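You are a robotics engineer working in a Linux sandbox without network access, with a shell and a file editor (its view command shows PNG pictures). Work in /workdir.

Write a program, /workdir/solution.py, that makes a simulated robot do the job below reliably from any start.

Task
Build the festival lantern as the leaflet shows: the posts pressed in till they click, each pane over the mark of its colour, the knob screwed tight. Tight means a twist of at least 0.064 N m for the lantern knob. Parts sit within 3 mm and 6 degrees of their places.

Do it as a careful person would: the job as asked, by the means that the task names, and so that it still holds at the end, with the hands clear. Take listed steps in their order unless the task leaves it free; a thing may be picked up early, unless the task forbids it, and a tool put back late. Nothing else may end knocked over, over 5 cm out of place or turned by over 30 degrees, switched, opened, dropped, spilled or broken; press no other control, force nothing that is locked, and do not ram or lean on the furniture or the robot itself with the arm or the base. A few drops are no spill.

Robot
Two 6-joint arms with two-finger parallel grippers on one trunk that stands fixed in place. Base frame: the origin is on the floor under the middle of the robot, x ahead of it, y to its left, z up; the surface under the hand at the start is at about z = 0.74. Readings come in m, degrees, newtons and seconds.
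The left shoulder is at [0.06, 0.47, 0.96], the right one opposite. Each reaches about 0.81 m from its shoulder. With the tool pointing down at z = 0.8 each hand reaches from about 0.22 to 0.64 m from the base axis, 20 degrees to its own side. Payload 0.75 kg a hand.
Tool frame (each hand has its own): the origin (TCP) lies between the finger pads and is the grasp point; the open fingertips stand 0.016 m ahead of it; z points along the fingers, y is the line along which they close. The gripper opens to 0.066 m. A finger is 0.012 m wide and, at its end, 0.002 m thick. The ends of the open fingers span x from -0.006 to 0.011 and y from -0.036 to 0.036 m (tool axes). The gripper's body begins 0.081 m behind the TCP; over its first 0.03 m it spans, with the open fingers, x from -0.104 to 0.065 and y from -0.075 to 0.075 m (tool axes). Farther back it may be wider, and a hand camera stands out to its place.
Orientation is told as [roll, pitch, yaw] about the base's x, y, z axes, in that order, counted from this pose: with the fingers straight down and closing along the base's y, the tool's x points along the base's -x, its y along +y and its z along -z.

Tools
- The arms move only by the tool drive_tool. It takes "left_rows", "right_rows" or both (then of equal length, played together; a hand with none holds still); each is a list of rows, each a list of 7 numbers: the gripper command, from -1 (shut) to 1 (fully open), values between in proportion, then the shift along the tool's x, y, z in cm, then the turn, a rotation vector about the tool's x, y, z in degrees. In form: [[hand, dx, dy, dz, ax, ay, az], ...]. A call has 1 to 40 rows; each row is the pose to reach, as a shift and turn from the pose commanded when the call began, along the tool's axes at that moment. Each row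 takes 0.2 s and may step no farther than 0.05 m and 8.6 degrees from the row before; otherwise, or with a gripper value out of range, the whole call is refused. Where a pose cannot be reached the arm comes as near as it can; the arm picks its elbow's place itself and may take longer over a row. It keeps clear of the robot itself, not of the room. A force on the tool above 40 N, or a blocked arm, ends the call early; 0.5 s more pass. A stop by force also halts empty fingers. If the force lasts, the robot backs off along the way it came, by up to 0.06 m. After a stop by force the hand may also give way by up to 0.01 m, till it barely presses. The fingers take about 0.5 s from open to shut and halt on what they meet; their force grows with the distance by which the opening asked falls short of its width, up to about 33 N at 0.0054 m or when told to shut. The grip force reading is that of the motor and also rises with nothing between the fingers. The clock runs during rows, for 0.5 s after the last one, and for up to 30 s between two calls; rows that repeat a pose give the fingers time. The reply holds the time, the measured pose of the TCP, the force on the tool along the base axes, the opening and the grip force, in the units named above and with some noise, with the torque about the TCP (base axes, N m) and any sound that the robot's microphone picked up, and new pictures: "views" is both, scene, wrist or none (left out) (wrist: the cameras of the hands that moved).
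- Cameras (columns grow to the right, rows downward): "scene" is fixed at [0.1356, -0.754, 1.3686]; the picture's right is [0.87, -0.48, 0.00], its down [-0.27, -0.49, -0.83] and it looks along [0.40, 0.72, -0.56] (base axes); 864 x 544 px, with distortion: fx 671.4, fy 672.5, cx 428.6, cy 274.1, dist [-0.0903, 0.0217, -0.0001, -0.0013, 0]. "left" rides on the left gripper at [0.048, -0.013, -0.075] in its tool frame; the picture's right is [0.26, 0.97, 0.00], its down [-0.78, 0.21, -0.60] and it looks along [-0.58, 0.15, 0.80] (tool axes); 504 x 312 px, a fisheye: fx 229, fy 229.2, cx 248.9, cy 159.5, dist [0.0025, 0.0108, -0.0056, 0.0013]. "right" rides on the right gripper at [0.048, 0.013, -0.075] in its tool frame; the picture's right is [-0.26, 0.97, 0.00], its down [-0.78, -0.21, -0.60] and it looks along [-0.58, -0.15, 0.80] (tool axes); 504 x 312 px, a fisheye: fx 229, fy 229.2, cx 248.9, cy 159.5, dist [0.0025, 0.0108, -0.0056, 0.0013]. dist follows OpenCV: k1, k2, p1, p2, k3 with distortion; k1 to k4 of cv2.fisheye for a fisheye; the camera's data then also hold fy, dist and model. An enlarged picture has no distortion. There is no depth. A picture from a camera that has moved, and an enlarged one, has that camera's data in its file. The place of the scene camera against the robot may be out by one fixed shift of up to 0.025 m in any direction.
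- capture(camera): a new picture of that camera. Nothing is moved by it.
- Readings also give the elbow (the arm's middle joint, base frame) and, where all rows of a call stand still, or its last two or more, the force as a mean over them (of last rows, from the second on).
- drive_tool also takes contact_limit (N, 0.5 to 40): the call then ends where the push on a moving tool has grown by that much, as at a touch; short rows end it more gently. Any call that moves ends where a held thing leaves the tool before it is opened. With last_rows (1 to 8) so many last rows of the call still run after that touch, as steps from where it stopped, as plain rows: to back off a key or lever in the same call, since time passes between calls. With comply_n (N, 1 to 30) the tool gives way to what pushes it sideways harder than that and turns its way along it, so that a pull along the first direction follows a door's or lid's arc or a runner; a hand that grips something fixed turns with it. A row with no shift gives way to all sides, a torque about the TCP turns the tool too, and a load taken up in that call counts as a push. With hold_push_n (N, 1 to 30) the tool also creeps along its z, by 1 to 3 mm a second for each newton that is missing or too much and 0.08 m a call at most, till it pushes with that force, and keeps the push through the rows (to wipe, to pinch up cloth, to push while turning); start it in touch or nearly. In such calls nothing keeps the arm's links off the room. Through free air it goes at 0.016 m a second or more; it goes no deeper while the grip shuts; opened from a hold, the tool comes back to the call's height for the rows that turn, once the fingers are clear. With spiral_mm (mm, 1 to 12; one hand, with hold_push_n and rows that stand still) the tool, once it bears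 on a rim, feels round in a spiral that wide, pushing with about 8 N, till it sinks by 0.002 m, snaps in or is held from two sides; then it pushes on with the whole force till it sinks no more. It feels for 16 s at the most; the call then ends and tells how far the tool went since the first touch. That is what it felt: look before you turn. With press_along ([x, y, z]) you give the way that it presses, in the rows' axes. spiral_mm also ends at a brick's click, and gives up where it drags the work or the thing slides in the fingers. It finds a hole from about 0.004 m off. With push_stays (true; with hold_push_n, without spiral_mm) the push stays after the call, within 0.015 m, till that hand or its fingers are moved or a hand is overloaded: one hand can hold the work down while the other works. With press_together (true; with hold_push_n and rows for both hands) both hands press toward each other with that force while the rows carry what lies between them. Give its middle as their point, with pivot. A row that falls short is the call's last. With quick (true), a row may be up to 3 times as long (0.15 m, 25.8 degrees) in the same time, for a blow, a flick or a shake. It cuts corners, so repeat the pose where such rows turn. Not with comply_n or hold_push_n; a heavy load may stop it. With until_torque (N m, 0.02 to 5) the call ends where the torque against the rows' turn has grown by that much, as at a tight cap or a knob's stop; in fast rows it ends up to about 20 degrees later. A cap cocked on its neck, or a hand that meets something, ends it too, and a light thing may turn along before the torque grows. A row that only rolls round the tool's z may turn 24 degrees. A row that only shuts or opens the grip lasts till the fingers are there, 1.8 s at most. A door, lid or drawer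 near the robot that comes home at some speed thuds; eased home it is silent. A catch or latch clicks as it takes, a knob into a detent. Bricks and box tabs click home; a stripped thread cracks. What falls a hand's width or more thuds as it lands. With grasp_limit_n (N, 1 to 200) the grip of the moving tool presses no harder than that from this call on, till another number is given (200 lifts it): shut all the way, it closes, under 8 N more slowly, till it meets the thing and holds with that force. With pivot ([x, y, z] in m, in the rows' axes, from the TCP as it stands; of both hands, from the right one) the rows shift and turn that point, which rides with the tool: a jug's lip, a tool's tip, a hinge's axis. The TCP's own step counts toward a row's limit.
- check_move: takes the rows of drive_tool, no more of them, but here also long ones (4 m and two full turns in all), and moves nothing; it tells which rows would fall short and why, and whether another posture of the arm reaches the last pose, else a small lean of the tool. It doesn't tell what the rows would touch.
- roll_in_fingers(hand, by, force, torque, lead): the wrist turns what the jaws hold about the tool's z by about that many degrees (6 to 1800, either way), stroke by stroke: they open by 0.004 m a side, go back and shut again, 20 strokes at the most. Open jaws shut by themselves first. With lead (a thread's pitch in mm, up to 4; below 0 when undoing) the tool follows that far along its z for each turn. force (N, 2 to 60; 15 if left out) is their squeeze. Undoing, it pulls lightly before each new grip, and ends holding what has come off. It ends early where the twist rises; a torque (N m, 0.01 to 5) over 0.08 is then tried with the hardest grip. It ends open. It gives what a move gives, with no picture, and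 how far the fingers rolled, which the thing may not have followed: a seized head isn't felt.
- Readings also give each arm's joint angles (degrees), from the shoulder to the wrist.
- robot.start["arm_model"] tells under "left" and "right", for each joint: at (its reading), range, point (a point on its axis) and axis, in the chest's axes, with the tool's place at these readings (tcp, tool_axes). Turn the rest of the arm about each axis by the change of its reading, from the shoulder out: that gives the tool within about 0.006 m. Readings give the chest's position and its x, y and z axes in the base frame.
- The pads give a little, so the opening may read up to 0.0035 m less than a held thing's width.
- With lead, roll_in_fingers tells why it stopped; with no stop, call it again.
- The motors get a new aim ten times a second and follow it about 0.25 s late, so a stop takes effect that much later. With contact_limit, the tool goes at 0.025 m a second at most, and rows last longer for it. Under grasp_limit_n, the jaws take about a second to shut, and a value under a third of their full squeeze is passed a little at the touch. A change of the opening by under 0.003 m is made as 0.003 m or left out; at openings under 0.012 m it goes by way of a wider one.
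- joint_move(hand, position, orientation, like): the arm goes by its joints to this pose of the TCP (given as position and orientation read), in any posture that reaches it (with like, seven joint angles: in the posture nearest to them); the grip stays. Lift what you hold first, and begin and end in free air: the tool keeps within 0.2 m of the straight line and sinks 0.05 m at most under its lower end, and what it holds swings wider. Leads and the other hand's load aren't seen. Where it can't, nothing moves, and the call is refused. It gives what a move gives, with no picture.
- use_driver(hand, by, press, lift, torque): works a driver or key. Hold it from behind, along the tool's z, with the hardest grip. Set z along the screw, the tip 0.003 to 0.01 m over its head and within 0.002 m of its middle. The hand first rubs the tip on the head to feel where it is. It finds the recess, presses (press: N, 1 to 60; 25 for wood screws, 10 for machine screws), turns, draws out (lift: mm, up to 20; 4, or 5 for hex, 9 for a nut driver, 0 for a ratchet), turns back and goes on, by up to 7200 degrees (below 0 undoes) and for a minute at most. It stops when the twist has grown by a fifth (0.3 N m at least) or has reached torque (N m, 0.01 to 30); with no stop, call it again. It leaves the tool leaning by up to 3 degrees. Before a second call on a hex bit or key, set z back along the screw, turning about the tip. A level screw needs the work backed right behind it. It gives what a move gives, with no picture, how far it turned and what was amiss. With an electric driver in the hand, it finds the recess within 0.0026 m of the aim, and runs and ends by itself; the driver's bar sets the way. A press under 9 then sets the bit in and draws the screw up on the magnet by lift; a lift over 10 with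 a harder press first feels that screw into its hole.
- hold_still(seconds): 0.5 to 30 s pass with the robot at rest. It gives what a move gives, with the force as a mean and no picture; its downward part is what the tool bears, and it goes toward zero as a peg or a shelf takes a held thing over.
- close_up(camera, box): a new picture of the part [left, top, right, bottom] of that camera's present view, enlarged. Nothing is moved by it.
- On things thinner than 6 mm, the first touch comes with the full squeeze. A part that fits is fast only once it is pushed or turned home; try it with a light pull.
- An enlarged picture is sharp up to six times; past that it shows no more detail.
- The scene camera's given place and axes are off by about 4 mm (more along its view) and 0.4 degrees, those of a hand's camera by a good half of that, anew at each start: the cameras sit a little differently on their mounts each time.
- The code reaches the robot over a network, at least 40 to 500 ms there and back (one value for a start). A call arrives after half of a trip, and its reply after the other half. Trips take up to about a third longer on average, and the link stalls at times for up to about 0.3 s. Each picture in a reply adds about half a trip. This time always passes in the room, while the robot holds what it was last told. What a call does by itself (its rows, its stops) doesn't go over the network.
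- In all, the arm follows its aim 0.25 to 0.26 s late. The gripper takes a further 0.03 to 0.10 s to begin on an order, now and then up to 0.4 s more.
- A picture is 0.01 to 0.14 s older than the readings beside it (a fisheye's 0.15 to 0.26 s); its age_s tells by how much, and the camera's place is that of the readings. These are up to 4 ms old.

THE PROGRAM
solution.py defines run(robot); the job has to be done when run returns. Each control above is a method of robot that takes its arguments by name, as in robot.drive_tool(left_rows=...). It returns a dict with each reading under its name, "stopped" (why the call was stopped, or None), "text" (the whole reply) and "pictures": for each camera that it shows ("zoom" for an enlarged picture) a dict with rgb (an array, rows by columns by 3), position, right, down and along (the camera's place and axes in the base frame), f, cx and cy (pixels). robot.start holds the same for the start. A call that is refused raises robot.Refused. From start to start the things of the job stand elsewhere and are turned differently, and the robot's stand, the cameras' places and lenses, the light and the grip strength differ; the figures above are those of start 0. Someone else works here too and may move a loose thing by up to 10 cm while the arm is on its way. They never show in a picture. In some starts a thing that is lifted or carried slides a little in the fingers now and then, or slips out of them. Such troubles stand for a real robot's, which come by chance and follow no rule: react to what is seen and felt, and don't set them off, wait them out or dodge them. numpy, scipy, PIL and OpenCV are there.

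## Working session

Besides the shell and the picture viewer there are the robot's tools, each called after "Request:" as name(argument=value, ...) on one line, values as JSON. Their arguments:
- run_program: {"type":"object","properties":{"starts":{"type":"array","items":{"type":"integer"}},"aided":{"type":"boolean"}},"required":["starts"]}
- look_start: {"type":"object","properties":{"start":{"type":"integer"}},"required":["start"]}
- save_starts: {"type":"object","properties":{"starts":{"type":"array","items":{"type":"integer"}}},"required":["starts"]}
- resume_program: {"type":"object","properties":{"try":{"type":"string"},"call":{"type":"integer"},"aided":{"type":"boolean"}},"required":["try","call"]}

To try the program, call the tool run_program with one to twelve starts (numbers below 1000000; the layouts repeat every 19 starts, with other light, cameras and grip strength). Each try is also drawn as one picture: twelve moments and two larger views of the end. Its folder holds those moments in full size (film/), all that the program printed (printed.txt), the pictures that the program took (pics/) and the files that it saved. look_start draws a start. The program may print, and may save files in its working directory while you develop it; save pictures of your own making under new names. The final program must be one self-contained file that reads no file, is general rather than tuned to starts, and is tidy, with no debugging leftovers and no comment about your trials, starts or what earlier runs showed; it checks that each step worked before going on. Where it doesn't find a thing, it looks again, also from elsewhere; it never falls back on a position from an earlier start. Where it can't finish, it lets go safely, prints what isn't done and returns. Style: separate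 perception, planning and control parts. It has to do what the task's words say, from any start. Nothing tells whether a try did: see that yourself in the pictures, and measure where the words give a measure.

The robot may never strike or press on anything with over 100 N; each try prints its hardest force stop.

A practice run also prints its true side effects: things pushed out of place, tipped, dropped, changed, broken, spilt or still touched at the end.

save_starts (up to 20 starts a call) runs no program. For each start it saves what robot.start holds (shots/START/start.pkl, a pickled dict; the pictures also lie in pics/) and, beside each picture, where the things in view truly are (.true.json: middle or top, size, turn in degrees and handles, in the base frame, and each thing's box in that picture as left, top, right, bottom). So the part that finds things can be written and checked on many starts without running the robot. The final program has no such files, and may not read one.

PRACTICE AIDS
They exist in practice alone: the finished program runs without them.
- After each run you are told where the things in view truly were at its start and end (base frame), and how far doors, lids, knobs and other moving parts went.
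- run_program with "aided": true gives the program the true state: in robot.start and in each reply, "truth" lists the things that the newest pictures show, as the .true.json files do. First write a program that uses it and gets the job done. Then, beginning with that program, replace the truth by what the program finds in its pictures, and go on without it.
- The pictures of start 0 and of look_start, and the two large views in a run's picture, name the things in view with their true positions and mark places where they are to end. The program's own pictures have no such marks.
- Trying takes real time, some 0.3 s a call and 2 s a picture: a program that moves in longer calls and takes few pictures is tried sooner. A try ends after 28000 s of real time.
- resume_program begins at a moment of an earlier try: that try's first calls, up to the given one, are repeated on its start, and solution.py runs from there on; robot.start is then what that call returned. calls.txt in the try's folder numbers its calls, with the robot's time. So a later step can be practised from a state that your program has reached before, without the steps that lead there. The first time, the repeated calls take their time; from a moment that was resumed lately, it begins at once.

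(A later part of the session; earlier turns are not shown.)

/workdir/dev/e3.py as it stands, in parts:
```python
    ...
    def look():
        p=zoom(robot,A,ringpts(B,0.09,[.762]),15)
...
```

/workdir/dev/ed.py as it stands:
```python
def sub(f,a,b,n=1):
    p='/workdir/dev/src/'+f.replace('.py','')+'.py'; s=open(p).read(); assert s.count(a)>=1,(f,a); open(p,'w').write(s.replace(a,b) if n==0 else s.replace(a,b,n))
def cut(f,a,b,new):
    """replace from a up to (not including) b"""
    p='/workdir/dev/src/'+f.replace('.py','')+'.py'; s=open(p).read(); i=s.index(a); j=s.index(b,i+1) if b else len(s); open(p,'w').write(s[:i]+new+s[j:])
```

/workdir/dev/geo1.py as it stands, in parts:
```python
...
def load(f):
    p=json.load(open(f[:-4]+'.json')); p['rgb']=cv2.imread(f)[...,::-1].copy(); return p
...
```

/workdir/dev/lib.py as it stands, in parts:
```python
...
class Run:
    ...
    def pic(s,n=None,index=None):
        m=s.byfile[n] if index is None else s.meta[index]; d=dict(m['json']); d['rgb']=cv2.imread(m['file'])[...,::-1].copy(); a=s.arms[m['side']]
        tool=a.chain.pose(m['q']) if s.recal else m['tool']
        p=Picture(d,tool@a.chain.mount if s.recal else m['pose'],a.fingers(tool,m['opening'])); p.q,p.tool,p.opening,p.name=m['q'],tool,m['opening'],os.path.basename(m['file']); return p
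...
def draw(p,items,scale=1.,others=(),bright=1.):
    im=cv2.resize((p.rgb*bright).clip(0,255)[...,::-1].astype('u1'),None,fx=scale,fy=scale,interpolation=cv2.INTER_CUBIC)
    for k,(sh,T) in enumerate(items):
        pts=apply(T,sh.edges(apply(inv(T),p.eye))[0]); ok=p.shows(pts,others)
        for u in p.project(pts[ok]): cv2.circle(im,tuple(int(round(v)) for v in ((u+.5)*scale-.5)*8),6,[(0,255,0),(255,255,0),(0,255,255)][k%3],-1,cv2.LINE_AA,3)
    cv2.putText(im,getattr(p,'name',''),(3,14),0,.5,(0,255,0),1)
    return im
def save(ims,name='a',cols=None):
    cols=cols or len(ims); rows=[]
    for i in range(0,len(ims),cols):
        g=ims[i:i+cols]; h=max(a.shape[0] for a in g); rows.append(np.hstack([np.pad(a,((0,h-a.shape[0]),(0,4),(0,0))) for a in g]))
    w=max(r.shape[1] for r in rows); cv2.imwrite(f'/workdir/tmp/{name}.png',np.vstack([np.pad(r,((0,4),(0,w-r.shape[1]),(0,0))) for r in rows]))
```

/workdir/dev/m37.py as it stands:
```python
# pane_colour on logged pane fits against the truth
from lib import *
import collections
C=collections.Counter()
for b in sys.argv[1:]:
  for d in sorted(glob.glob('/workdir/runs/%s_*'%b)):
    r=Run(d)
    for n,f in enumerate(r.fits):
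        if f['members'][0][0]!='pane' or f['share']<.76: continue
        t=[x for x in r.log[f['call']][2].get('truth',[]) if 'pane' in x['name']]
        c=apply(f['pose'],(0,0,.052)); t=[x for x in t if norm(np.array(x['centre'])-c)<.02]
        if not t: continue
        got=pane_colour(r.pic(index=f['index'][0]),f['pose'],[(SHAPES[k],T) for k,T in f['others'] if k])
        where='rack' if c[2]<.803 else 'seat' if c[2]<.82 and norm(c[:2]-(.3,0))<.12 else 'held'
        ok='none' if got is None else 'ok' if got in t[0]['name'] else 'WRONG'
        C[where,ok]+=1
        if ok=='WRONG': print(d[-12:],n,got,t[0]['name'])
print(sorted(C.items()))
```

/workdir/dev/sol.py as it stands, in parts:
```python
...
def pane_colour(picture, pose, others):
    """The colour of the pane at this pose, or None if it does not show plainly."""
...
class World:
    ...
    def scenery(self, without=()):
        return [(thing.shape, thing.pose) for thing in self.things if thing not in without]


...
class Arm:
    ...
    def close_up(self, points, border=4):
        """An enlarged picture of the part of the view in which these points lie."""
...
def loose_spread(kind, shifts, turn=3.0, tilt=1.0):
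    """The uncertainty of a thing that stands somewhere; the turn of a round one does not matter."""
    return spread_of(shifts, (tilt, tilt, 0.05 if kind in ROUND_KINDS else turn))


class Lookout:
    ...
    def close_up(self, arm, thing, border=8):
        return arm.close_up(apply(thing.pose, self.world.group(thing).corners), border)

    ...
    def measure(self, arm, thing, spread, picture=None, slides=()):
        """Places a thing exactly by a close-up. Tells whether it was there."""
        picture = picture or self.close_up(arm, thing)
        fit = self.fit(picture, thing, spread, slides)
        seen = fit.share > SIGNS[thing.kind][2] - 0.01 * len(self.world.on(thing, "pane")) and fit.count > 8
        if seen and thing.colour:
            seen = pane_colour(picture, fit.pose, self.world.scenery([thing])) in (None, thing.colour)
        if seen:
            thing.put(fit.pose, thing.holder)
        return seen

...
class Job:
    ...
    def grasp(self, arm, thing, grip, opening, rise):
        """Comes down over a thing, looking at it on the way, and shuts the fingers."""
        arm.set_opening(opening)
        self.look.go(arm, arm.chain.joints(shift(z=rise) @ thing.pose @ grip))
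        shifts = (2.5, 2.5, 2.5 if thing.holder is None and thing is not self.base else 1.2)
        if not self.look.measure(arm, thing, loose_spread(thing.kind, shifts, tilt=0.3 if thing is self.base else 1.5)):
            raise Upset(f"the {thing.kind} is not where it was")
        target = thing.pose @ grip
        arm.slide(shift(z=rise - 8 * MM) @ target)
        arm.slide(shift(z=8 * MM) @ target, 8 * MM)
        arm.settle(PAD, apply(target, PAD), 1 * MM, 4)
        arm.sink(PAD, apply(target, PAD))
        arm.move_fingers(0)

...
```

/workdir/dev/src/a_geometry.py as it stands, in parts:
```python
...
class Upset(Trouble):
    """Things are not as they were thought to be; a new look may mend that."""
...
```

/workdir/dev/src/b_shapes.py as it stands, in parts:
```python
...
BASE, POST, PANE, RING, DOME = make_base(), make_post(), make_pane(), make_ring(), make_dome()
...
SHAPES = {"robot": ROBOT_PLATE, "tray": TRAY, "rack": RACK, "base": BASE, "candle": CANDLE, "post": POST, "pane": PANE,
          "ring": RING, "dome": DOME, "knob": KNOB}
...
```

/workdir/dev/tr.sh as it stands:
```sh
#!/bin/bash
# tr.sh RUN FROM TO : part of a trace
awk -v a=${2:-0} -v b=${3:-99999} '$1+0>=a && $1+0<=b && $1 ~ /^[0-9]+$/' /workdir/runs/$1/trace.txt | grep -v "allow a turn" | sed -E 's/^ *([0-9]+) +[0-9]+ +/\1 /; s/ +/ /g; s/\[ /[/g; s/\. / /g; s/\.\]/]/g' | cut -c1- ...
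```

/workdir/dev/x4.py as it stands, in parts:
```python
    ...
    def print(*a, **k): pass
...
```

Request:
run_program(starts=[126,127,128,129,130,131,132,133,135,136,138,140], aided=true)

```text
start 126: the program ran to its end; ended at 1285 s after 663 calls; force stops 0; side effects: none; picture: runs/027_start126/film.png
truly, at the start (base frame, m): lantern base middle [0.454, -0.102, 0.751], turned -122.0 degrees; electric candle middle [0.678, -0.467, 0.769], turned 171.0 degrees; pink lantern pane middle [0.512, 0.212, 0.796], turned -90.0 degrees; orange lantern pane middle [0.374, 0.213, 0.796], turned -90.0 degrees; teal lantern pane middle [0.558, 0.212, 0.796], turned -90.0 degrees; pink lantern pane middle [0.604, 0.212, 0.796], turned -90.0 degrees; orange lantern pane middle [0.466, 0.213, 0.796], turned -90.0 degrees; teal lantern pane middle [0.42, 0.213, 0.796], turned -90.0 degrees; lantern crown ring middle [0.412, -0.39, 0.757], turned -90.0 degrees; lantern dome middle [0.548, -0.39, 0.776], turned -90.0 degrees; lantern post middle [0.373, 0.093, 0.81], turned -90.0 degrees; lantern post middle [0.419, 0.093, 0.81], turned -90.0 degrees; lantern post middle [0.465, 0.093, 0.81], turned -90.0 degrees; lantern post middle [0.511, 0.092, 0.81], turned -90.0 degrees; lantern post middle [0.557, 0.092, 0.81], turned -90.0 degrees; lantern post middle [0.603, 0.092, 0.81], turned -90.0 degrees
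truly, at the end (base frame, m): lantern base middle [0.342, -0.043, 0.751], turned 25.0 degrees; pink lantern pane middle [0.311, -0.086, 0.814], turned 145.0 degrees; orange lantern pane middle [0.365, -0.091, 0.814], turned 26.0 degrees; teal lantern pane middle [0.289, -0.038, 0.814], turned -96.0 degrees; pink lantern pane middle [0.373, 0.001, 0.814], turned -35.0 degrees; orange lantern pane middle [0.32, 0.006, 0.814], turned -155.0 degrees; teal lantern pane middle [0.396, -0.047, 0.814], turned 86.0 degrees; lantern crown ring middle [0.342, -0.043, 0.873], turned -35.0 degrees; lantern dome middle [0.34, -0.044, 0.904], turned -168.0 degrees; lantern post middle [0.291, -0.007, 0.813], turned 85.0 degrees; lantern post middle [0.398, -0.016, 0.813], turned 26.0 degrees; lantern post middle [0.286, -0.069, 0.813], turned 26.0 degrees; lantern post middle [0.393, -0.078, 0.813], turned 85.0 degrees; lantern post middle [0.337, -0.104, 0.813], turned 25.0 degrees; lantern knob middle [0.34, -0.044, 0.938], turned 140.0 degrees; blue roof tray middle [0.465, -0.39, 0.746], turned -90.0 degrees
The lantern is built and its knob is tight.
left to do 0 []
real 2941 s pics 153 cpu 137

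start 127: the program ran to its end; ended at 1075 s after 640 calls; force stops 0; side effects: none; picture: runs/027_start127/film.png
truly, at the start (base frame, m): lantern base middle [0.363, -0.008, 0.751], turned 40.0 degrees; electric candle middle [0.583, -0.184, 0.769], turned -52.0 degrees; pink lantern pane middle [0.464, 0.306, 0.796], turned -88.0 degrees; orange lantern pane middle [0.326, 0.3, 0.796], turned -88.0 degrees; teal lantern pane middle [0.509, 0.307, 0.796], turned -88.0 degrees; pink lantern pane middle [0.555, 0.309, 0.796], turned -88.0 degrees; orange lantern pane middle [0.418, 0.304, 0.796], turned -88.0 degrees; teal lantern pane middle [0.372, 0.302, 0.796], turned -88.0 degrees; lantern crown ring middle [0.362, -0.29, 0.757], turned -90.0 degrees; lantern dome middle [0.505, -0.304, 0.776], turned 168.0 degrees; lantern post middle [0.33, 0.18, 0.81], turned -88.0 degrees; lantern post middle [0.376, 0.182, 0.81], turned -88.0 degrees; lantern post middle [0.422, 0.184, 0.81], turned -88.0 degrees; lantern post middle [0.468, 0.186, 0.81], turned -88.0 degrees; lantern post middle [0.514, 0.187, 0.81], turned -88.0 degrees; lantern post middle [0.56, 0.189, 0.81], turned -88.0 degrees
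truly, at the end (base frame, m): lantern base middle [0.318, -0.01, 0.751], turned -155.0 degrees; pink lantern pane middle [0.287, -0.054, 0.814], turned 144.0 degrees; orange lantern pane middle [0.34, -0.059, 0.814], turned 25.0 degrees; teal lantern pane middle [0.264, -0.005, 0.814], turned -95.0 degrees; pink lantern pane middle [0.349, 0.034, 0.814], turned -36.0 degrees; orange lantern pane middle [0.295, 0.038, 0.814], turned -156.0 degrees; teal lantern pane middle [0.372, -0.014, 0.814], turned 85.0 degrees; lantern crown ring middle [0.318, -0.011, 0.873], turned -35.0 degrees; lantern dome middle [0.318, -0.012, 0.904], turned -169.0 degrees; lantern post middle [0.323, 0.052, 0.813], turned 30.0 degrees; lantern post middle [0.267, 0.026, 0.813], turned 25.0 degrees; lantern post middle [0.374, 0.016, 0.813], turned 24.0 degrees; lantern post middle [0.262, -0.036, 0.813], turned 27.0 degrees; lantern post middle [0.369, -0.046, 0.813], turned 25.0 degrees; lantern post middle [0.312, -0.072, 0.813], turned 85.0 degrees; lantern knob middle [0.318, -0.012, 0.938], turned 2.0 degrees
The lantern is built and its knob is tight.
left to do 0 []
real 2592 s pics 149 cpu 127

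start 128: the program ran to its end; ended at 1357 s after 700 calls; force stops 0; side effects: none; picture: runs/027_start128/film.png
truly, at the start (base frame, m): lantern base middle [0.425, -0.002, 0.751], turned 30.0 degrees; electric candle middle [0.686, -0.346, 0.769], turned 154.0 degrees; pink lantern pane middle [0.462, 0.315, 0.796], turned -99.0 degrees; orange lantern pane middle [0.325, 0.336, 0.796], turned -99.0 degrees; teal lantern pane middle [0.507, 0.308, 0.796], turned -99.0 degrees; pink lantern pane middle [0.553, 0.301, 0.796], turned -99.0 degrees; orange lantern pane middle [0.416, 0.322, 0.796], turned -99.0 degrees; teal lantern pane middle [0.371, 0.329, 0.796], turned -99.0 degrees; lantern crown ring middle [0.362, -0.29, 0.757], turned -90.0 degrees; lantern dome middle [0.498, -0.29, 0.776], turned -90.0 degrees; lantern post middle [0.308, 0.217, 0.81], turned -99.0 degrees; lantern post middle [0.353, 0.21, 0.81], turned -99.0 degrees; lantern post middle [0.398, 0.203, 0.81], turned -99.0 degrees; lantern post middle [0.444, 0.196, 0.81], turned -99.0 degrees; lantern post middle [0.489, 0.189, 0.81], turned -99.0 degrees; lantern post middle [0.535, 0.183, 0.81], turned -99.0 degrees
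truly, at the end (base frame, m): lantern base middle [0.312, -0.012, 0.751], turned -158.0 degrees; pink lantern pane middle [0.279, -0.055, 0.814], turned 142.0 degrees; orange lantern pane middle [0.332, -0.062, 0.814], turned 23.0 degrees; teal lantern pane middle [0.259, -0.005, 0.814], turned -98.0 degrees; pink lantern pane middle [0.345, 0.03, 0.814], turned -38.0 degrees; orange lantern pane middle [0.292, 0.037, 0.814], turned 22.0 degrees; teal lantern pane middle [0.366, -0.02, 0.814], turned 83.0 degrees; lantern crown ring middle [0.312, -0.013, 0.873], turned -38.0 degrees; lantern dome middle [0.311, -0.014, 0.904], turned -116.0 degrees; lantern post middle [0.321, 0.049, 0.813], turned 22.0 degrees; lantern post middle [0.263, 0.026, 0.813], turned 22.0 degrees; lantern post middle [0.37, 0.011, 0.813], turned 22.0 degrees; lantern post middle [0.255, -0.036, 0.813], turned 21.0 degrees; lantern post middle [0.361, -0.051, 0.813], turned 20.0 degrees; lantern post middle [0.304, -0.074, 0.813], turned 20.0 degrees; lantern knob middle [0.311, -0.014, 0.938], turned 141.0 degrees
The lantern is built and its knob is tight.
left to do 0 []
real 3110 s pics 158 cpu 137

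start 129: the program ran to its end; ended at 1083 s after 641 calls; force stops 0; side effects: none; picture: runs/027_start129/film.png
truly, at the start (base frame, m): lantern base middle [0.446, 0.049, 0.751], turned 176.0 degrees; electric candle middle [0.58, -0.139, 0.769], turned -96.0 degrees; pink lantern pane middle [0.48, 0.385, 0.796], turned -98.0 degrees; orange lantern pane middle [0.343, 0.404, 0.796], turned -98.0 degrees; teal lantern pane middle [0.525, 0.379, 0.796], turned -98.0 degrees; pink lantern pane middle [0.571, 0.373, 0.796], turned -98.0 degrees; orange lantern pane middle [0.434, 0.391, 0.796], turned -98.0 degrees; teal lantern pane middle [0.389, 0.397, 0.796], turned -98.0 degrees; lantern crown ring middle [0.362, -0.24, 0.757], turned -90.0 degrees; lantern dome middle [0.498, -0.24, 0.776], turned -90.0 degrees; lantern post middle [0.327, 0.285, 0.81], turned -98.0 degrees; lantern post middle [0.373, 0.279, 0.81], turned -98.0 degrees; lantern post middle [0.418, 0.272, 0.81], turned -98.0 degrees; lantern post middle [0.464, 0.266, 0.81], turned -98.0 degrees; lantern post middle [0.51, 0.26, 0.81], turned -98.0 degrees; lantern post middle [0.555, 0.254, 0.81], turned -98.0 degrees
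truly, at the end (base frame, m): lantern base middle [0.321, -0.015, 0.751], turned 23.0 degrees; electric candle middle [0.321, -0.015, 0.784], turned 106.0 degrees; pink lantern pane middle [0.289, -0.058, 0.814], turned 142.0 degrees; orange lantern pane middle [0.342, -0.065, 0.814], turned -157.0 degrees; teal lantern pane middle [0.268, -0.008, 0.814], turned -97.0 degrees; pink lantern pane middle [0.353, 0.028, 0.814], turned -37.0 degrees; orange lantern pane middle [0.3, 0.034, 0.814], turned 23.0 degrees; teal lantern pane middle [0.374, -0.022, 0.814], turned 84.0 degrees; lantern crown ring middle [0.321, -0.016, 0.873], turned -37.0 degrees; lantern dome middle [0.321, -0.017, 0.904], turned -73.0 degrees; lantern post middle [0.272, 0.022, 0.813], turned 23.0 degrees; lantern post middle [0.329, 0.046, 0.813], turned 23.0 degrees; lantern post middle [0.264, -0.039, 0.813], turned 24.0 degrees; lantern post middle [0.378, 0.009, 0.813], turned 24.0 degrees; lantern post middle [0.314, -0.077, 0.813], turned 25.0 degrees; lantern post middle [0.371, -0.052, 0.813], turned 23.0 degrees
The lantern is built and its knob is tight.
left to do 0 []
real 2673 s pics 148 cpu 131

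start 130: the program ran to its end; ended at 1179 s after 666 calls; force stops 0; side effects: none; picture: runs/027_start130/film.png
truly, at the start (base frame, m): lantern base middle [0.274, -0.092, 0.751], turned 178.0 degrees; electric candle middle [0.484, -0.224, 0.769], turned -169.0 degrees; pink lantern pane middle [0.37, 0.288, 0.796], turned -95.0 degrees; orange lantern pane middle [0.232, 0.3, 0.796], turned -95.0 degrees; teal lantern pane middle [0.416, 0.284, 0.796], turned -95.0 degrees; pink lantern pane middle [0.461, 0.28, 0.796], turned -95.0 degrees; orange lantern pane middle [0.324, 0.292, 0.796], turned -95.0 degrees; teal lantern pane middle [0.278, 0.296, 0.796], turned -95.0 degrees; lantern crown ring middle [0.262, -0.34, 0.757], turned -90.0 degrees; lantern dome middle [0.333, -0.512, 0.772], turned 87.0 degrees; lantern post middle [0.222, 0.181, 0.81], turned -95.0 degrees; lantern post middle [0.268, 0.177, 0.81], turned -95.0 degrees; lantern post middle [0.314, 0.173, 0.81], turned -95.0 degrees; lantern post middle [0.359, 0.169, 0.81], turned -95.0 degrees; lantern post middle [0.405, 0.165, 0.81], turned -95.0 degrees; lantern post middle [0.451, 0.161, 0.81], turned -95.0 degrees
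truly, at the end (base frame, m): lantern base middle [0.293, -0.027, 0.751], turned 21.0 degrees; pink lantern pane middle [0.259, -0.07, 0.814], turned 141.0 degrees; orange lantern pane middle [0.312, -0.078, 0.814], turned -158.0 degrees; teal lantern pane middle [0.24, -0.019, 0.814], turned -99.0 degrees; pink lantern pane middle [0.327, 0.015, 0.814], turned -38.0 degrees; orange lantern pane middle [0.273, 0.023, 0.814], turned 21.0 degrees; teal lantern pane middle [0.346, -0.036, 0.814], turned 82.0 degrees; lantern crown ring middle [0.293, -0.028, 0.873], turned -99.0 degrees; lantern dome middle [0.293, -0.029, 0.904], turned 129.0 degrees; lantern post middle [0.245, 0.011, 0.813], turned 21.0 degrees; lantern post middle [0.302, 0.034, 0.813], turned 21.0 degrees; lantern post middle [0.235, -0.05, 0.813], turned 21.0 degrees; lantern post middle [0.351, -0.005, 0.813], turned 20.0 degrees; lantern post middle [0.284, -0.089, 0.813], turned 21.0 degrees; lantern post middle [0.341, -0.066, 0.813], turned 81.0 degrees; lantern knob middle [0.293, -0.029, 0.938], turned 112.0 degrees
The lantern is built and its knob is tight.
left to do 0 []
real 2818 s pics 155 cpu 135

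start 131: the program ran to its end; ended at 1144 s after 672 calls; force stops 0; side effects: none; picture: runs/027_start131/film.png
truly, at the start (base frame, m): lantern base middle [0.355, -0.099, 0.751], turned 87.0 degrees; electric candle middle [0.397, -0.257, 0.773], turned -108.0 degrees; pink lantern pane middle [0.361, 0.26, 0.796], turned -95.0 degrees; orange lantern pane middle [0.224, 0.271, 0.796], turned -95.0 degrees; teal lantern pane middle [0.407, 0.257, 0.796], turned -95.0 degrees; pink lantern pane middle [0.453, 0.253, 0.796], turned -95.0 degrees; orange lantern pane middle [0.315, 0.264, 0.796], turned -95.0 degrees; teal lantern pane middle [0.27, 0.268, 0.796], turned -95.0 degrees; lantern crown ring middle [0.262, -0.34, 0.757], turned -90.0 degrees; lantern dome middle [0.411, -0.365, 0.777], turned 117.0 degrees; lantern post middle [0.214, 0.152, 0.81], turned -95.0 degrees; lantern post middle [0.26, 0.148, 0.81], turned -95.0 degrees; lantern post middle [0.306, 0.144, 0.81], turned -95.0 degrees; lantern post middle [0.352, 0.141, 0.81], turned -95.0 degrees; lantern post middle [0.397, 0.137, 0.81], turned -95.0 degrees; lantern post middle [0.443, 0.133, 0.81], turned -95.0 degrees
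truly, at the end (base frame, m): lantern base middle [0.319, -0.016, 0.751], turned -157.0 degrees; pink lantern pane middle [0.287, -0.059, 0.814], turned 142.0 degrees; orange lantern pane middle [0.34, -0.066, 0.814], turned 24.0 degrees; teal lantern pane middle [0.266, -0.009, 0.814], turned -97.0 degrees; pink lantern pane middle [0.352, 0.027, 0.814], turned -37.0 degrees; orange lantern pane middle [0.298, 0.034, 0.814], turned 23.0 degrees; teal lantern pane middle [0.373, -0.022, 0.814], turned 83.0 degrees; lantern crown ring middle [0.319, -0.017, 0.873], turned -97.0 degrees; lantern dome middle [0.319, -0.018, 0.904], turned 155.0 degrees; lantern post middle [0.327, 0.046, 0.813], turned 23.0 degrees; lantern post middle [0.27, 0.022, 0.813], turned 22.0 degrees; lantern post middle [0.376, 0.008, 0.813], turned 24.0 degrees; lantern post middle [0.262, -0.04, 0.813], turned 23.0 degrees; lantern post middle [0.369, -0.053, 0.813], turned 23.0 degrees; lantern post middle [0.312, -0.077, 0.813], turned 83.0 degrees; lantern knob middle [0.319, -0.018, 0.938], turned -98.0 degrees
The lantern is built and its knob is tight.
left to do 0 []
real 2761 s pics 148 cpu 135

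start 132: the program ran to its end; ended at 703 s after 417 calls; force stops 0; side effects: none; picture: runs/027_start132/film.png
truly, at the start (base frame, m): lantern base middle [0.366, -0.164, 0.751], turned -58.0 degrees; electric candle middle [0.58, -0.4, 0.769], turned 96.0 degrees; pink lantern pane middle [0.388, 0.165, 0.796], turned -90.0 degrees; orange lantern pane middle [0.25, 0.165, 0.796], turned -90.0 degrees; teal lantern pane middle [0.434, 0.165, 0.796], turned -90.0 degrees; pink lantern pane middle [0.48, 0.165, 0.796], turned -90.0 degrees; orange lantern pane middle [0.342, 0.165, 0.796], turned -90.0 degrees; teal lantern pane middle [0.296, 0.165, 0.796], turned -90.0 degrees; lantern crown ring middle [0.312, -0.44, 0.757], turned -90.0 degrees; lantern dome middle [0.448, -0.44, 0.776], turned -90.0 degrees; lantern post middle [0.25, 0.045, 0.81], turned -90.0 degrees; lantern post middle [0.296, 0.045, 0.81], turned -90.0 degrees; lantern post middle [0.342, 0.045, 0.81], turned -90.0 degrees; lantern post middle [0.388, 0.045, 0.81], turned -90.0 degrees; lantern post middle [0.434, 0.045, 0.81], turned -90.0 degrees; lantern post middle [0.48, 0.045, 0.81], turned -90.0 degrees
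truly, at the end (base frame, m): lantern base middle [0.289, -0.095, 0.751], turned 17.0 degrees; electric candle middle [0.29, -0.095, 0.783], turned 152.0 degrees; pink lantern pane middle [0.414, 0.158, 0.809], turned -90.0 degrees; orange lantern pane middle [0.274, -0.044, 0.814], turned 17.0 degrees; teal lantern pane middle [0.437, 0.165, 0.796], turned -90.0 degrees; pink lantern pane middle [0.481, 0.165, 0.796], turned -90.0 degrees; orange lantern pane middle [0.343, 0.165, 0.796], turned -90.0 degrees; teal lantern pane middle [0.237, -0.084, 0.814], turned -103.0 degrees; lantern crown ring middle [0.312, -0.44, 0.757], turned -90.0 degrees; lantern dome middle [0.448, -0.44, 0.776], turned -90.0 degrees; lantern post middle [0.335, -0.137, 0.813], turned 137.0 degrees; lantern post middle [0.276, -0.156, 0.813], turned -164.0 degrees; lantern post middle [0.349, -0.077, 0.813], turned -103.0 degrees; lantern post middle [0.23, -0.114, 0.813], turned -163.0 degrees; lantern post middle [0.303, -0.035, 0.813], turned -163.0 degrees; lantern post middle [0.244, -0.053, 0.813], turned -103.0 degrees
Stopped at a pane: the pane is not in the fingers.
Not done: a pane, a pane, a pane, a pane, the ring, the dome, the knob, screwing the knob tight, clearing the hands
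left to do 9 ['373:the pane is not in the fingers', '380:the pane is not in the fingers', '387:the pane is not in the fingers', '394:the pane is not in the fingers', '401:the pane is not in the fingers', '408:the pane is not in the fingers']
real 1618 s pics 114 cpu 96

start 133: the program ran to its end; ended at 1184 s after 703 calls; force stops 0; side effects: none; picture: runs/027_start133/film.png
truly, at the start (base frame, m): lantern base middle [0.466, 0.047, 0.751], turned -140.0 degrees; electric candle middle [0.555, -0.152, 0.773], turned -90.0 degrees; pink lantern pane middle [0.514, 0.369, 0.796], turned -92.0 degrees; orange lantern pane middle [0.376, 0.373, 0.796], turned -92.0 degrees; teal lantern pane middle [0.56, 0.367, 0.796], turned -92.0 degrees; pink lantern pane middle [0.606, 0.366, 0.796], turned -92.0 degrees; orange lantern pane middle [0.468, 0.37, 0.796], turned -92.0 degrees; teal lantern pane middle [0.422, 0.371, 0.796], turned -92.0 degrees; lantern crown ring middle [0.412, -0.24, 0.757], turned -90.0 degrees; lantern dome middle [0.556, -0.291, 0.776], turned 67.0 degrees; lantern post middle [0.373, 0.253, 0.81], turned -92.0 degrees; lantern post middle [0.419, 0.251, 0.81], turned -92.0 degrees; lantern post middle [0.465, 0.25, 0.81], turned -92.0 degrees; lantern post middle [0.511, 0.249, 0.81], turned -92.0 degrees; lantern post middle [0.557, 0.248, 0.81], turned -92.0 degrees; lantern post middle [0.603, 0.246, 0.81], turned -92.0 degrees
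truly, at the end (base frame, m): lantern base middle [0.346, -0.024, 0.751], turned 27.0 degrees; pink lantern pane middle [0.317, -0.069, 0.814], turned 147.0 degrees; orange lantern pane middle [0.37, -0.071, 0.814], turned 26.0 degrees; pink lantern pane middle [0.375, 0.021, 0.814], turned -34.0 degrees; orange lantern pane middle [0.322, 0.024, 0.814], turned -153.0 degrees; teal lantern pane middle [0.4, -0.027, 0.814], turned 87.0 degrees; lantern crown ring middle [0.346, -0.024, 0.873], turned -93.0 degrees; lantern dome middle [0.345, -0.026, 0.904], turned 70.0 degrees; lantern post middle [0.35, 0.038, 0.813], turned 26.0 degrees; lantern post middle [0.294, 0.01, 0.813], turned 26.0 degrees; lantern post middle [0.401, 0.004, 0.813], turned 28.0 degrees; lantern post middle [0.291, -0.051, 0.813], turned 25.0 degrees; lantern post middle [0.398, -0.058, 0.813], turned 27.0 degrees; lantern post middle [0.342, -0.086, 0.813], turned 27.0 degrees; lantern knob middle [0.345, -0.026, 0.938], turned -106.0 degrees; blue post tray middle [0.49, 0.324, 0.753], turned -91.0 degrees
The lantern is built and its knob is tight.
left to do 0 ['421:the pane does not sit right']
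real 2847 s pics 158 cpu 145

start 135: the program ran to its end; ended at 1115 s after 650 calls; force stops 0; side effects: none; picture: runs/027_start135/film.png
truly, at the start (base frame, m): lantern base middle [0.372, -0.033, 0.751], turned -175.0 degrees; electric candle middle [0.586, -0.356, 0.769], turned -114.0 degrees; pink lantern pane middle [0.401, 0.279, 0.796], turned -85.0 degrees; orange lantern pane middle [0.263, 0.266, 0.796], turned -85.0 degrees; teal lantern pane middle [0.446, 0.284, 0.796], turned -85.0 degrees; pink lantern pane middle [0.492, 0.288, 0.796], turned -85.0 degrees; orange lantern pane middle [0.355, 0.275, 0.796], turned -85.0 degrees; teal lantern pane middle [0.309, 0.271, 0.796], turned -85.0 degrees; lantern crown ring middle [0.312, -0.34, 0.757], turned -90.0 degrees; lantern dome middle [0.448, -0.34, 0.776], turned -90.0 degrees; lantern post middle [0.274, 0.147, 0.81], turned -85.0 degrees; lantern post middle [0.32, 0.151, 0.81], turned -85.0 degrees; lantern post middle [0.366, 0.156, 0.81], turned -85.0 degrees; lantern post middle [0.412, 0.16, 0.81], turned -85.0 degrees; lantern post middle [0.458, 0.164, 0.81], turned -85.0 degrees; lantern post middle [0.503, 0.168, 0.81], turned -85.0 degrees
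truly, at the end (base frame, m): lantern base middle [0.319, -0.016, 0.751], turned 24.0 degrees; pink lantern pane middle [0.287, -0.06, 0.814], turned 143.0 degrees; orange lantern pane middle [0.341, -0.065, 0.814], turned -156.0 degrees; teal lantern pane middle [0.265, -0.01, 0.814], turned -96.0 degrees; pink lantern pane middle [0.35, 0.028, 0.814], turned -36.0 degrees; orange lantern pane middle [0.298, 0.034, 0.814], turned 24.0 degrees; teal lantern pane middle [0.372, -0.022, 0.814], turned 85.0 degrees; lantern crown ring middle [0.318, -0.016, 0.873], turned -36.0 degrees; lantern dome middle [0.317, -0.018, 0.904], turned -58.0 degrees; lantern post middle [0.269, 0.021, 0.813], turned 23.0 degrees; lantern post middle [0.326, 0.046, 0.813], turned 24.0 degrees; lantern post middle [0.262, -0.041, 0.813], turned 24.0 degrees; lantern post middle [0.376, 0.009, 0.813], turned 23.0 degrees; lantern post middle [0.312, -0.078, 0.813], turned 24.0 degrees; lantern post middle [0.369, -0.053, 0.813], turned 84.0 degrees; lantern knob middle [0.317, -0.018, 0.938], turned 80.0 degrees
The lantern is built and its knob is tight.
left to do 0 []
real 2615 s pics 150 cpu 128

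start 136: the program ran to its end; ended at 1150 s after 635 calls; force stops 0; side effects: none; picture: runs/027_start136/film.png
truly, at the start (base frame, m): lantern base middle [0.363, 0.005, 0.751], turned 29.0 degrees; electric candle middle [0.669, -0.266, 0.769], turned 64.0 degrees; pink lantern pane middle [0.459, 0.331, 0.796], turned -94.0 degrees; orange lantern pane middle [0.321, 0.34, 0.796], turned -94.0 degrees; teal lantern pane middle [0.504, 0.328, 0.796], turned -94.0 degrees; pink lantern pane middle [0.55, 0.325, 0.796], turned -94.0 degrees; orange lantern pane middle [0.413, 0.334, 0.796], turned -94.0 degrees; teal lantern pane middle [0.367, 0.337, 0.796], turned -94.0 degrees; lantern crown ring middle [0.362, -0.29, 0.757], turned -90.0 degrees; lantern dome middle [0.498, -0.29, 0.776], turned -90.0 degrees; lantern post middle [0.313, 0.22, 0.81], turned -94.0 degrees; lantern post middle [0.359, 0.217, 0.81], turned -94.0 degrees; lantern post middle [0.405, 0.214, 0.81], turned -94.0 degrees; lantern post middle [0.451, 0.211, 0.81], turned -94.0 degrees; lantern post middle [0.497, 0.208, 0.81], turned -94.0 degrees; lantern post middle [0.543, 0.206, 0.81], turned -94.0 degrees
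truly, at the end (base frame, m): lantern base middle [0.331, -0.016, 0.751], turned -156.0 degrees; electric candle middle [0.331, -0.016, 0.784], turned -72.0 degrees; pink lantern pane middle [0.299, -0.058, 0.814], turned 143.0 degrees; orange lantern pane middle [0.353, -0.065, 0.814], turned -155.0 degrees; teal lantern pane middle [0.278, -0.01, 0.814], turned -96.0 degrees; pink lantern pane middle [0.362, 0.028, 0.814], turned -36.0 degrees; orange lantern pane middle [0.309, 0.034, 0.814], turned 24.0 degrees; teal lantern pane middle [0.385, -0.021, 0.814], turned 84.0 degrees; lantern crown ring middle [0.331, -0.016, 0.873], turned -36.0 degrees; lantern dome middle [0.33, -0.017, 0.904], turned -118.0 degrees; lantern post middle [0.338, 0.046, 0.813], turned 24.0 degrees; lantern post middle [0.281, 0.021, 0.813], turned 24.0 degrees; lantern post middle [0.388, 0.009, 0.813], turned 27.0 degrees; lantern post middle [0.274, -0.041, 0.813], turned 24.0 degrees; lantern post middle [0.324, -0.077, 0.813], turned 23.0 degrees; lantern post middle [0.381, -0.052, 0.813], turned 24.0 degrees
The lantern is built and its knob is tight.
left to do 0 []
real 2693 s pics 145 cpu 125

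start 138: the program ran to its end; ended at 1277 s after 740 calls; force stops 0; side effects: none; picture: runs/027_start138/film.png
truly, at the start (base frame, m): lantern base middle [0.35, -0.199, 0.751], turned -19.0 degrees; electric candle middle [0.64, -0.401, 0.769], turned -81.0 degrees; pink lantern pane middle [0.405, 0.183, 0.796], turned -88.0 degrees; orange lantern pane middle [0.267, 0.178, 0.796], turned -88.0 degrees; teal lantern pane middle [0.451, 0.185, 0.796], turned -88.0 degrees; pink lantern pane middle [0.497, 0.186, 0.796], turned -88.0 degrees; orange lantern pane middle [0.359, 0.181, 0.796], turned -88.0 degrees; teal lantern pane middle [0.313, 0.18, 0.796], turned -88.0 degrees; lantern crown ring middle [0.312, -0.44, 0.757], turned -90.0 degrees; lantern dome middle [0.448, -0.44, 0.776], turned -90.0 degrees; lantern post middle [0.271, 0.058, 0.81], turned -88.0 degrees; lantern post middle [0.317, 0.06, 0.81], turned -88.0 degrees; lantern post middle [0.363, 0.061, 0.81], turned -88.0 degrees; lantern post middle [0.409, 0.063, 0.81], turned -88.0 degrees; lantern post middle [0.455, 0.065, 0.81], turned -88.0 degrees; lantern post middle [0.501, 0.066, 0.81], turned -88.0 degrees
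truly, at the end (base frame, m): lantern base middle [0.295, -0.076, 0.751], turned -163.0 degrees; pink lantern pane middle [0.258, -0.115, 0.814], turned 136.0 degrees; orange lantern pane middle [0.311, -0.127, 0.814], turned -163.0 degrees; teal lantern pane middle [0.243, -0.063, 0.814], turned -103.0 degrees; pink lantern pane middle [0.332, -0.037, 0.814], turned -43.0 degrees; orange lantern pane middle [0.28, -0.024, 0.814], turned 17.0 degrees; teal lantern pane middle [0.348, -0.088, 0.814], turned 78.0 degrees; lantern crown ring middle [0.295, -0.076, 0.873], turned -43.0 degrees; lantern dome middle [0.295, -0.078, 0.904], turned -41.0 degrees; lantern post middle [0.25, -0.033, 0.813], turned -43.0 degrees; lantern post middle [0.31, -0.015, 0.813], turned 75.0 degrees; lantern post middle [0.236, -0.094, 0.813], turned 16.0 degrees; lantern post middle [0.355, -0.058, 0.813], turned 16.0 degrees; lantern post middle [0.281, -0.136, 0.813], turned 19.0 degrees; lantern post middle [0.341, -0.118, 0.813], turned 75.0 degrees; lantern knob middle [0.295, -0.078, 0.938], turned -22.0 degrees
The lantern is built and its knob is tight.
left to do 0 []
real 2932 s pics 166 cpu 148

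start 140: the program ran to its end; ended at 1255 s after 653 calls; force stops 0; side effects: none; picture: runs/027_start140/film.png
truly, at the start (base frame, m): lantern base middle [0.289, -0.085, 0.751], turned -21.0 degrees; electric candle middle [0.54, -0.349, 0.769], turned -47.0 degrees; pink lantern pane middle [0.363, 0.277, 0.796], turned -92.0 degrees; orange lantern pane middle [0.225, 0.282, 0.796], turned -92.0 degrees; teal lantern pane middle [0.409, 0.275, 0.796], turned -92.0 degrees; pink lantern pane middle [0.455, 0.273, 0.796], turned -92.0 degrees; orange lantern pane middle [0.317, 0.278, 0.796], turned -92.0 degrees; teal lantern pane middle [0.271, 0.28, 0.796], turned -92.0 degrees; lantern crown ring middle [0.262, -0.34, 0.757], turned -90.0 degrees; lantern dome middle [0.398, -0.34, 0.776], turned -90.0 degrees; lantern post middle [0.22, 0.162, 0.81], turned -92.0 degrees; lantern post middle [0.266, 0.16, 0.81], turned -92.0 degrees; lantern post middle [0.312, 0.158, 0.81], turned -92.0 degrees; lantern post middle [0.358, 0.157, 0.81], turned -92.0 degrees; lantern post middle [0.404, 0.155, 0.81], turned -92.0 degrees; lantern post middle [0.45, 0.153, 0.81], turned -92.0 degrees
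truly, at the end (base frame, m): lantern base middle [0.286, -0.029, 0.751], turned -159.0 degrees; pink lantern pane middle [0.252, -0.07, 0.814], turned 141.0 degrees; orange lantern pane middle [0.306, -0.079, 0.814], turned -158.0 degrees; teal lantern pane middle [0.233, -0.02, 0.814], turned -99.0 degrees; pink lantern pane middle [0.319, 0.013, 0.814], turned -39.0 degrees; orange lantern pane middle [0.267, 0.021, 0.814], turned 21.0 degrees; teal lantern pane middle [0.339, -0.037, 0.814], turned 82.0 degrees; lantern crown ring middle [0.286, -0.03, 0.873], turned -39.0 degrees; lantern dome middle [0.286, -0.031, 0.904], turned -123.0 degrees; lantern post middle [0.295, 0.032, 0.813], turned 21.0 degrees; lantern post middle [0.238, 0.01, 0.813], turned 23.0 degrees; lantern post middle [0.344, -0.006, 0.813], turned 20.0 degrees; lantern post middle [0.228, -0.051, 0.813], turned 22.0 degrees; lantern post middle [0.334, -0.068, 0.813], turned 21.0 degrees; lantern post middle [0.277, -0.09, 0.813], turned 81.0 degrees; lantern knob middle [0.286, -0.031, 0.938], turned 168.0 degrees
The lantern is built and its knob is tight.
left to do 0 []
real 2928 s pics 148 cpu 134
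```

```bash
cd /workdir/dev; W=140 ./tr.sh 027_start132 364 381; python3 - <<'E'
import pickle,numpy as np
log=pickle.load(open('/workdir/runs/027_start132/log.pkl','rb'))['log']
for c in (366,373,375,380):
    n,k,r=log[c]
    if r.get('pictures'): print(c,[(x['centre'],x['yaw'],x['tilt']) for x in r['truth'] if 'pink' in x['name']])
E
python3 m28.py 027 | sed 's/np.float64//g' | cut -c1-110
```

```text
364 creep 2 miss [-0.8 1.2 -2 0.3 -0 0.4] F [1.1 -0.5 1.6] op 24.2
366 settle miss 0.79 calls 2 wl -0.22 q [35 21 106 31 43 -76]
367 sink [0.1 -0.5 -0.5] F [-0.6 0.4 0.3]
368 move_fingers op 2.2 f 30
369 creep 7 miss [1.1 -1 5.5 -0.3 -0.6 -0.1] F [0.4 0.4 -2.4] op 2.2
369 > put_in left pane
369 > line_up left pane
370 fit#121 pane pic 370 share 0.98 n 65 [-0.1 -1 -0.3 -0.3 0.1 -0 ] at [393.7 163.2 778.1]
371 go [332.1 -60.5 994.2] [65 35 54 -9 70 25]
372 fit#122 base pic 372 share 0.84 n 793 [0.8 -0.2 -0.3 -0.1 -0.1 0 ] at [293.8 -94.5 760.1]
373 fit#123 pane pic 373 share 0.96 n 65 [-0.2 0.6 0 0.3 -0 0.1] at [327 -56.5 891.7]
373 fit#124 pane pic 373 share 0.95 n 64 [-0.3 0.6 0.4 0.3 0 0.2] at [326.9 -56.4 892.1]
373 RAISE Upset the pane is not in the fingers
373 > take_stock
374 creep 4 miss [-1.2 -0.4 -4 0.1 0.5 -0.2] F [-3.3 5.5 -2.6] op 2.2
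375 go [256.9 -3 952.3] [67 26 76 1 70 0]
376 fit#125 base pic 376 share 0.81 n 466 [-1 0.3 0.3 0 0.1 -0.1] at [292.8 -94.2 760.4]
376 > set_pane
376 > mount left pane
376 > put_in left pane
376 > line_up left pane
377 fit#126 pane pic 377 share 0.90 n 59 [0.7 -2.1 -0.5 -1.5 -0.4 0.4] at [246 22.7 853.4]
378 go [332.2 -60.7 996.7] [65 37 51 -8 73 24]
379 fit#127 base pic 379 share 0.84 n 786 [0.1 1 -2.3 0.2 0 0 ] at [292.8 -93.2 758.1]
380 fit#128 pane pic 380 share 0.95 n 63 [0.8 -0.3 -4.4 -0.7 -1.7 0.1] at [328.1 -57.3 888.6]
380 fit#129 pane pic 380 share 0.96 n 64 [1.4 -0.8 -6.5 -0.7 -1.5 -0.1] at [328.7 -57.7 886.5]
380 RAISE Upset the pane is not in the fingers
380 > take_stock
381 creep 4 miss [-1.1 -0.8 -4.2 0.1 0.5 -0.4] F [-3.1 6.2 -2.6] op 2.2
373 [([0.323, -0.057, 0.945], -43.0, 0), ([0.481, 0.165, 0.796], -90.0, 0)]
380 [([0.323, -0.057, 0.94], -43.0, 2), ([0.481, 0.165, 0.796], -90.0, 0)]
027_start126 pane [(372, (-0.3), 0), (374, (-3.9), 1), (375, (-3.9), 1), (383, (-3.9), 1)]
027_start127 pane [(461, (0.7), 1), (463, (-5.3), 2), (464, (-5.3), 2), (474, (-5.4), 0)]
027_start128 post [(311, (0.8), 1), (313, (-3.8), 1), (314, (-3.8), 1)]
027_start128 pane [(459, (0.3), 0), (461, (-8.0), 1), (462, (-8.0), 1), (472, (-7.8), 1)]
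027_start128 pane [(486, (-0.3), 0), (488, (-8.7), 1), (489, (-8.7), 1), (498, (-8.6), 1)]
027_start129 pane [(338, (-0.1), 0), (340, (-4.9), 1), (341, (-5.9), 1), (352, (-5.6), 0)]
027_start129 pane [(441, (0.5), 0), (443, (-10.2), 0), (444, (-10.2), 0), (455, (-9.8), 0)]
027_start132 pane [(317, (0.3), 1), (319, (0.1), 0), (320, (0.1), 0), (331, (-4.0), 1)]
027_start132 pane [(345, (-0.6), 1), (347, (-0.5), 1), (348, (-0.5), 1), (356, (-3.7), 1)]
027_start132 pane [(370, (0.5), 1), (372, (-0.5), 0), (373, (-0.5), 0), (376, (-4.4), 10), (377, (-4.4), 10)]
027_start133 post [(177, (0.2), 0), (179, (3.5), 1), (180, (3.5), 1), (193, (3.4), 1), (195, (3.6), 1)]
027_start133 post [(271, (-0.0), 0), (273, (4.1), 1), (274, (4.1), 1)]
027_start133 pane [(353, (-0.6), 1), (355, (2.2), 0), (356, (2.2), 0), (364, (6.4), 1)]
027_start133 pane [(377, (-0.1), 1), (379, (3.7), 1), (380, (3.7), 1), (392, (3.6), 1)]
027_start133 pane [(493, (-0.6), 1), (495, (4.2), 1), (496, (4.2), 1), (507, (3.8), 0)]
027_start133 pane [(520, (-0.3), 1), (522, (3.9), 1), (523, (2.9), 1), (539, (3.8), 0)]
027_start138 candle [(89, (-0.3), 1), (91, (-6.0), 1), (92, (-6.0), 1)]
027_start138 ring [(593, (0.8), 1), (595, (-3.5), 0), (596, (-3.5), 0)]
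027_start138 dome [(615, (0.1), 0), (617, (-4.5), 2), (618, (-4.5), 2)]
027_start140 pane [(318, (0.3), 1), (320, (-5.2), 1), (321, (-5.2), 1), (331, (-5.3), 0)]
027_start140 pane [(429, (-0.0), 0), (431, (-4.1), 1), (432, (-4.1), 1), (440, (-4.3), 1)]
186 carries
```

```bash
cd /workdir/dev && python3 m37.py 027 | tail -8; grep -B6 -A8 "RAISE" ../runs/027_start133/trace.txt | cut -c1-130 | head -24; n=$(grep -B1 RAISE ../runs/027_start133/trace.txt | head -1); k=$(grep -B3 RAISE ../runs/027_start133/trace.txt | grep -o "fit#[0-9]* pane" | tr -dc 0-9); python3 - $k <<'E'
from lib import *
ims=[]
for run,n in (('027_start132',123),('027_start133',int(sys.argv[1]))):
    r=Run(run); f=r.fits[n]; p=r.pic(index=f['index'][0]); o=[(SHAPES[k],T) for k,T in f['others'] if k]
    ims.append(draw(p,[(PANE,f['pose'])],1.,o)); print(pane_colour(p,f['pose'],o))
save(ims)
E
```

```text
027_start132 138 orange pink lantern pane
027_start132 139 orange pink lantern pane
027_start132 143 orange pink lantern pane
027_start132 144 orange pink lantern pane
027_start132 148 orange pink lantern pane
027_start132 149 orange pink lantern pane
027_start133 125 orange pink lantern pane
[(('held', 'WRONG'), 12), (('held', 'none'), 56), (('held', 'ok'), 88), (('rack', 'none'), 4), (('rack', 'ok'), 65), (('seat', 'WRONG'), 1), (('seat', 'none'), 20), (('seat', 'ok'), 48)]
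 420   690    creep 6 miss [-0.1 -2.   4.1 -0.2 -0.  -0.4] F [ 0.2 -0.6 -2.1] op 24.0
 420   690    > check_seated left pane
 421   690     fit#124 base pic 421 share 0.74 n 1027 [-0.4 -0.2  0.3  0.  -0.  -0.1] at [344.5 -21.3 761.1]
 421   690     > sits_right left pane
 421   690      fit#125 pane pic 421 share 0.99 n 21 [-0.4 -0.6 -0.2  1.1 -0.7  0.2] at [371.7  24.2 760.9]
 421   690     < sits_right False
 421   690     RAISE Upset the pane does not sit right
 421   690 > take_stock
 422   692  creep 4 miss [-0.8  0.2  2.4 -0.3 -0.1 -0.1] F [ 0.2 -1.2 -2.7] op 24.0
 423   694  go [296.6  66.2 948.4] [61. 17. 90. -3. 63.  6.]
 424   694  fit#126 base pic 424 share 0.74 n 1465 [-0.7  0.7 -0.6  0.2  0.1  0.1] at [343.8 -20.6 760.4]
 424   694  > find_part left pane
 424   694   > sits_right left pane
 425   694    fit#127 pane pic 425 share 0.99 n 16 [ 0.1 -0.1  0.8  0.2  0.2  0.3] at [371.5  25.4 761.4]
 425   694   < sits_right True
orange
orange
```

View /workdir/tmp/a.png

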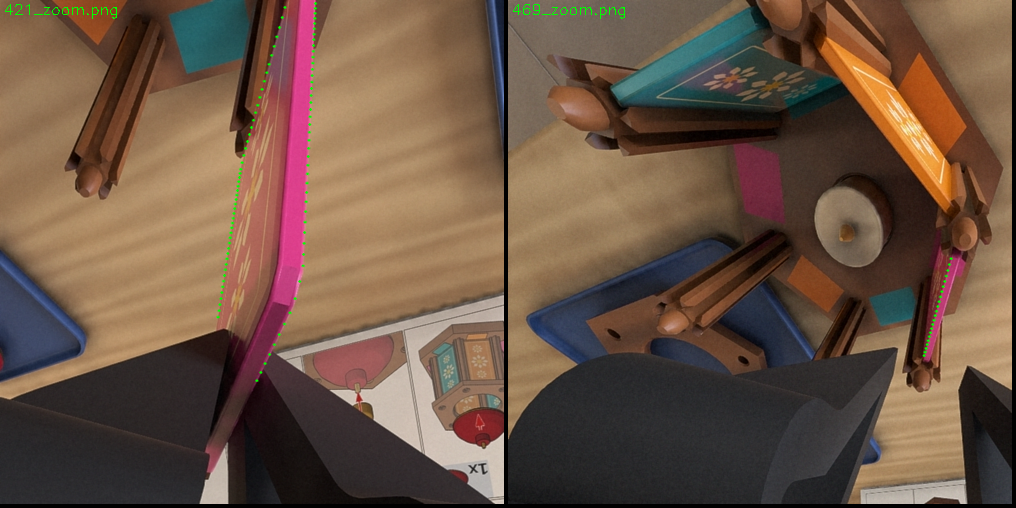

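```bash
cd /workdir/dev && python3 - <<'E'
from ed import *
sub('g_look','''        picture = picture or self.close_up(arm, thing)
        fit = self.fit(picture, thing, spread, slides)
''','''        fit = self.fit(picture or self.close_up(arm, thing), thing, spread, slides)
''')
sub('g_look','''        if seen and thing.colour:
            seen = pane_colour(picture, fit.pose, self.world.scenery([thing])) in (None, thing.colour)
''','')
sub('h_job','''        if not self.look.measure(arm, thing, loose_spread(thing.kind, shifts, tilt=0.3 if thing is self.base else 1.5)):
            raise Upset(f"the {thing.kind} is not where it was")
''','''        picture = self.look.close_up(arm, thing)
        if not self.look.measure(arm, thing, loose_spread(thing.kind, shifts, tilt=0.3 if thing is self.base else 1.5), picture):
            raise Upset(f"the {thing.kind} is not where it was")
        if thing.colour and thing.holder is self.rack:
            if pane_colour(picture, thing.pose, self.world.scenery([thing])) not in (None, thing.colour):
                raise Upset("the pane has another colour")
''')
E
python3 m36.py 027 | head -9;  python3 m36.py 027 | tail -7
```

```text
49 ['tw', 'vis', 'tilt', 'offx', 'offy', 'offz', 'mvx', 'mvy', 'mvz', 'Fx', 'Fy', 'force', 'dyaw', 'op', 'q6']
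[[ 3.   2.5  1.  -0.6 -0.4  0.4  0.7  0.6 -1.3 -3.6  0.5 18.   0.1  6.7 -3.9]
 [ 3.   2.4  0.8 -0.1 -0.2  0.2  1.1  2.4 -1.2 -6.  -0.1 18.   0.2  6.7  1.6]
 [-2.  -1.9  0.5  0.3  0.6 -1.   1.1 -0.3 -1.3 -7.  -0.2 18.   0.   6.6 -6. ]
 [-2.  -1.8  0.8  1.2  1.   0.5 -1.  -1.6 -1.2 -7.2 -0.  18.  -0.   6.5  3.7]
 [-2.  -1.8  0.3 -2.   0.9  0.1  0.8 -1.  -1.1 -2.1 -0.7 23.   0.   6.7  2. ]
 [ 2.   1.6  0.7 -0.4 -1.3  0.   1.3  1.1 -1.6 -2.6 -0.2 23.   0.1  6.5  3.4]
 [-2.  -1.5  0.5 -0.8 -0.2 -0.9  2.   0.3 -1.4 -6.8 -1.3 23.   0.2  6.6  4.7]
 [ 2.   1.4  1.   0.4  0.   0.1  0.2 -0.5 -0.9 -8.7 -0.9 13.  -0.   6.6  5.9]
mean [ 0.1  0.1  0.6 -0.1  0.   0.2  0.9 -0.1 -1.3 -3.8  0.2 19.3 -0.   6.6  0.7]
sd   [ 1.2  1.1  0.2  0.9  0.6  0.7  0.5  0.8  0.3  2.4  0.8  3.6  0.1  0.1 13.2]
corr [ 0.98  0.97  0.2   0.11 -0.38  0.22 -0.03  0.51 -0.08  0.01  0.15 -0.03  0.3  -0.11 -0.09]
corr abs [ 0.94  0.95  0.15  0.08  0.08  0.16  0.1   0.28 -0.09  0.27 -0.19 -0.08  0.14  0.01 -0.25]
tilt 0 6 49 1.1318259817148628
tilt 6 17 0 
tilt 17 30 0 
```

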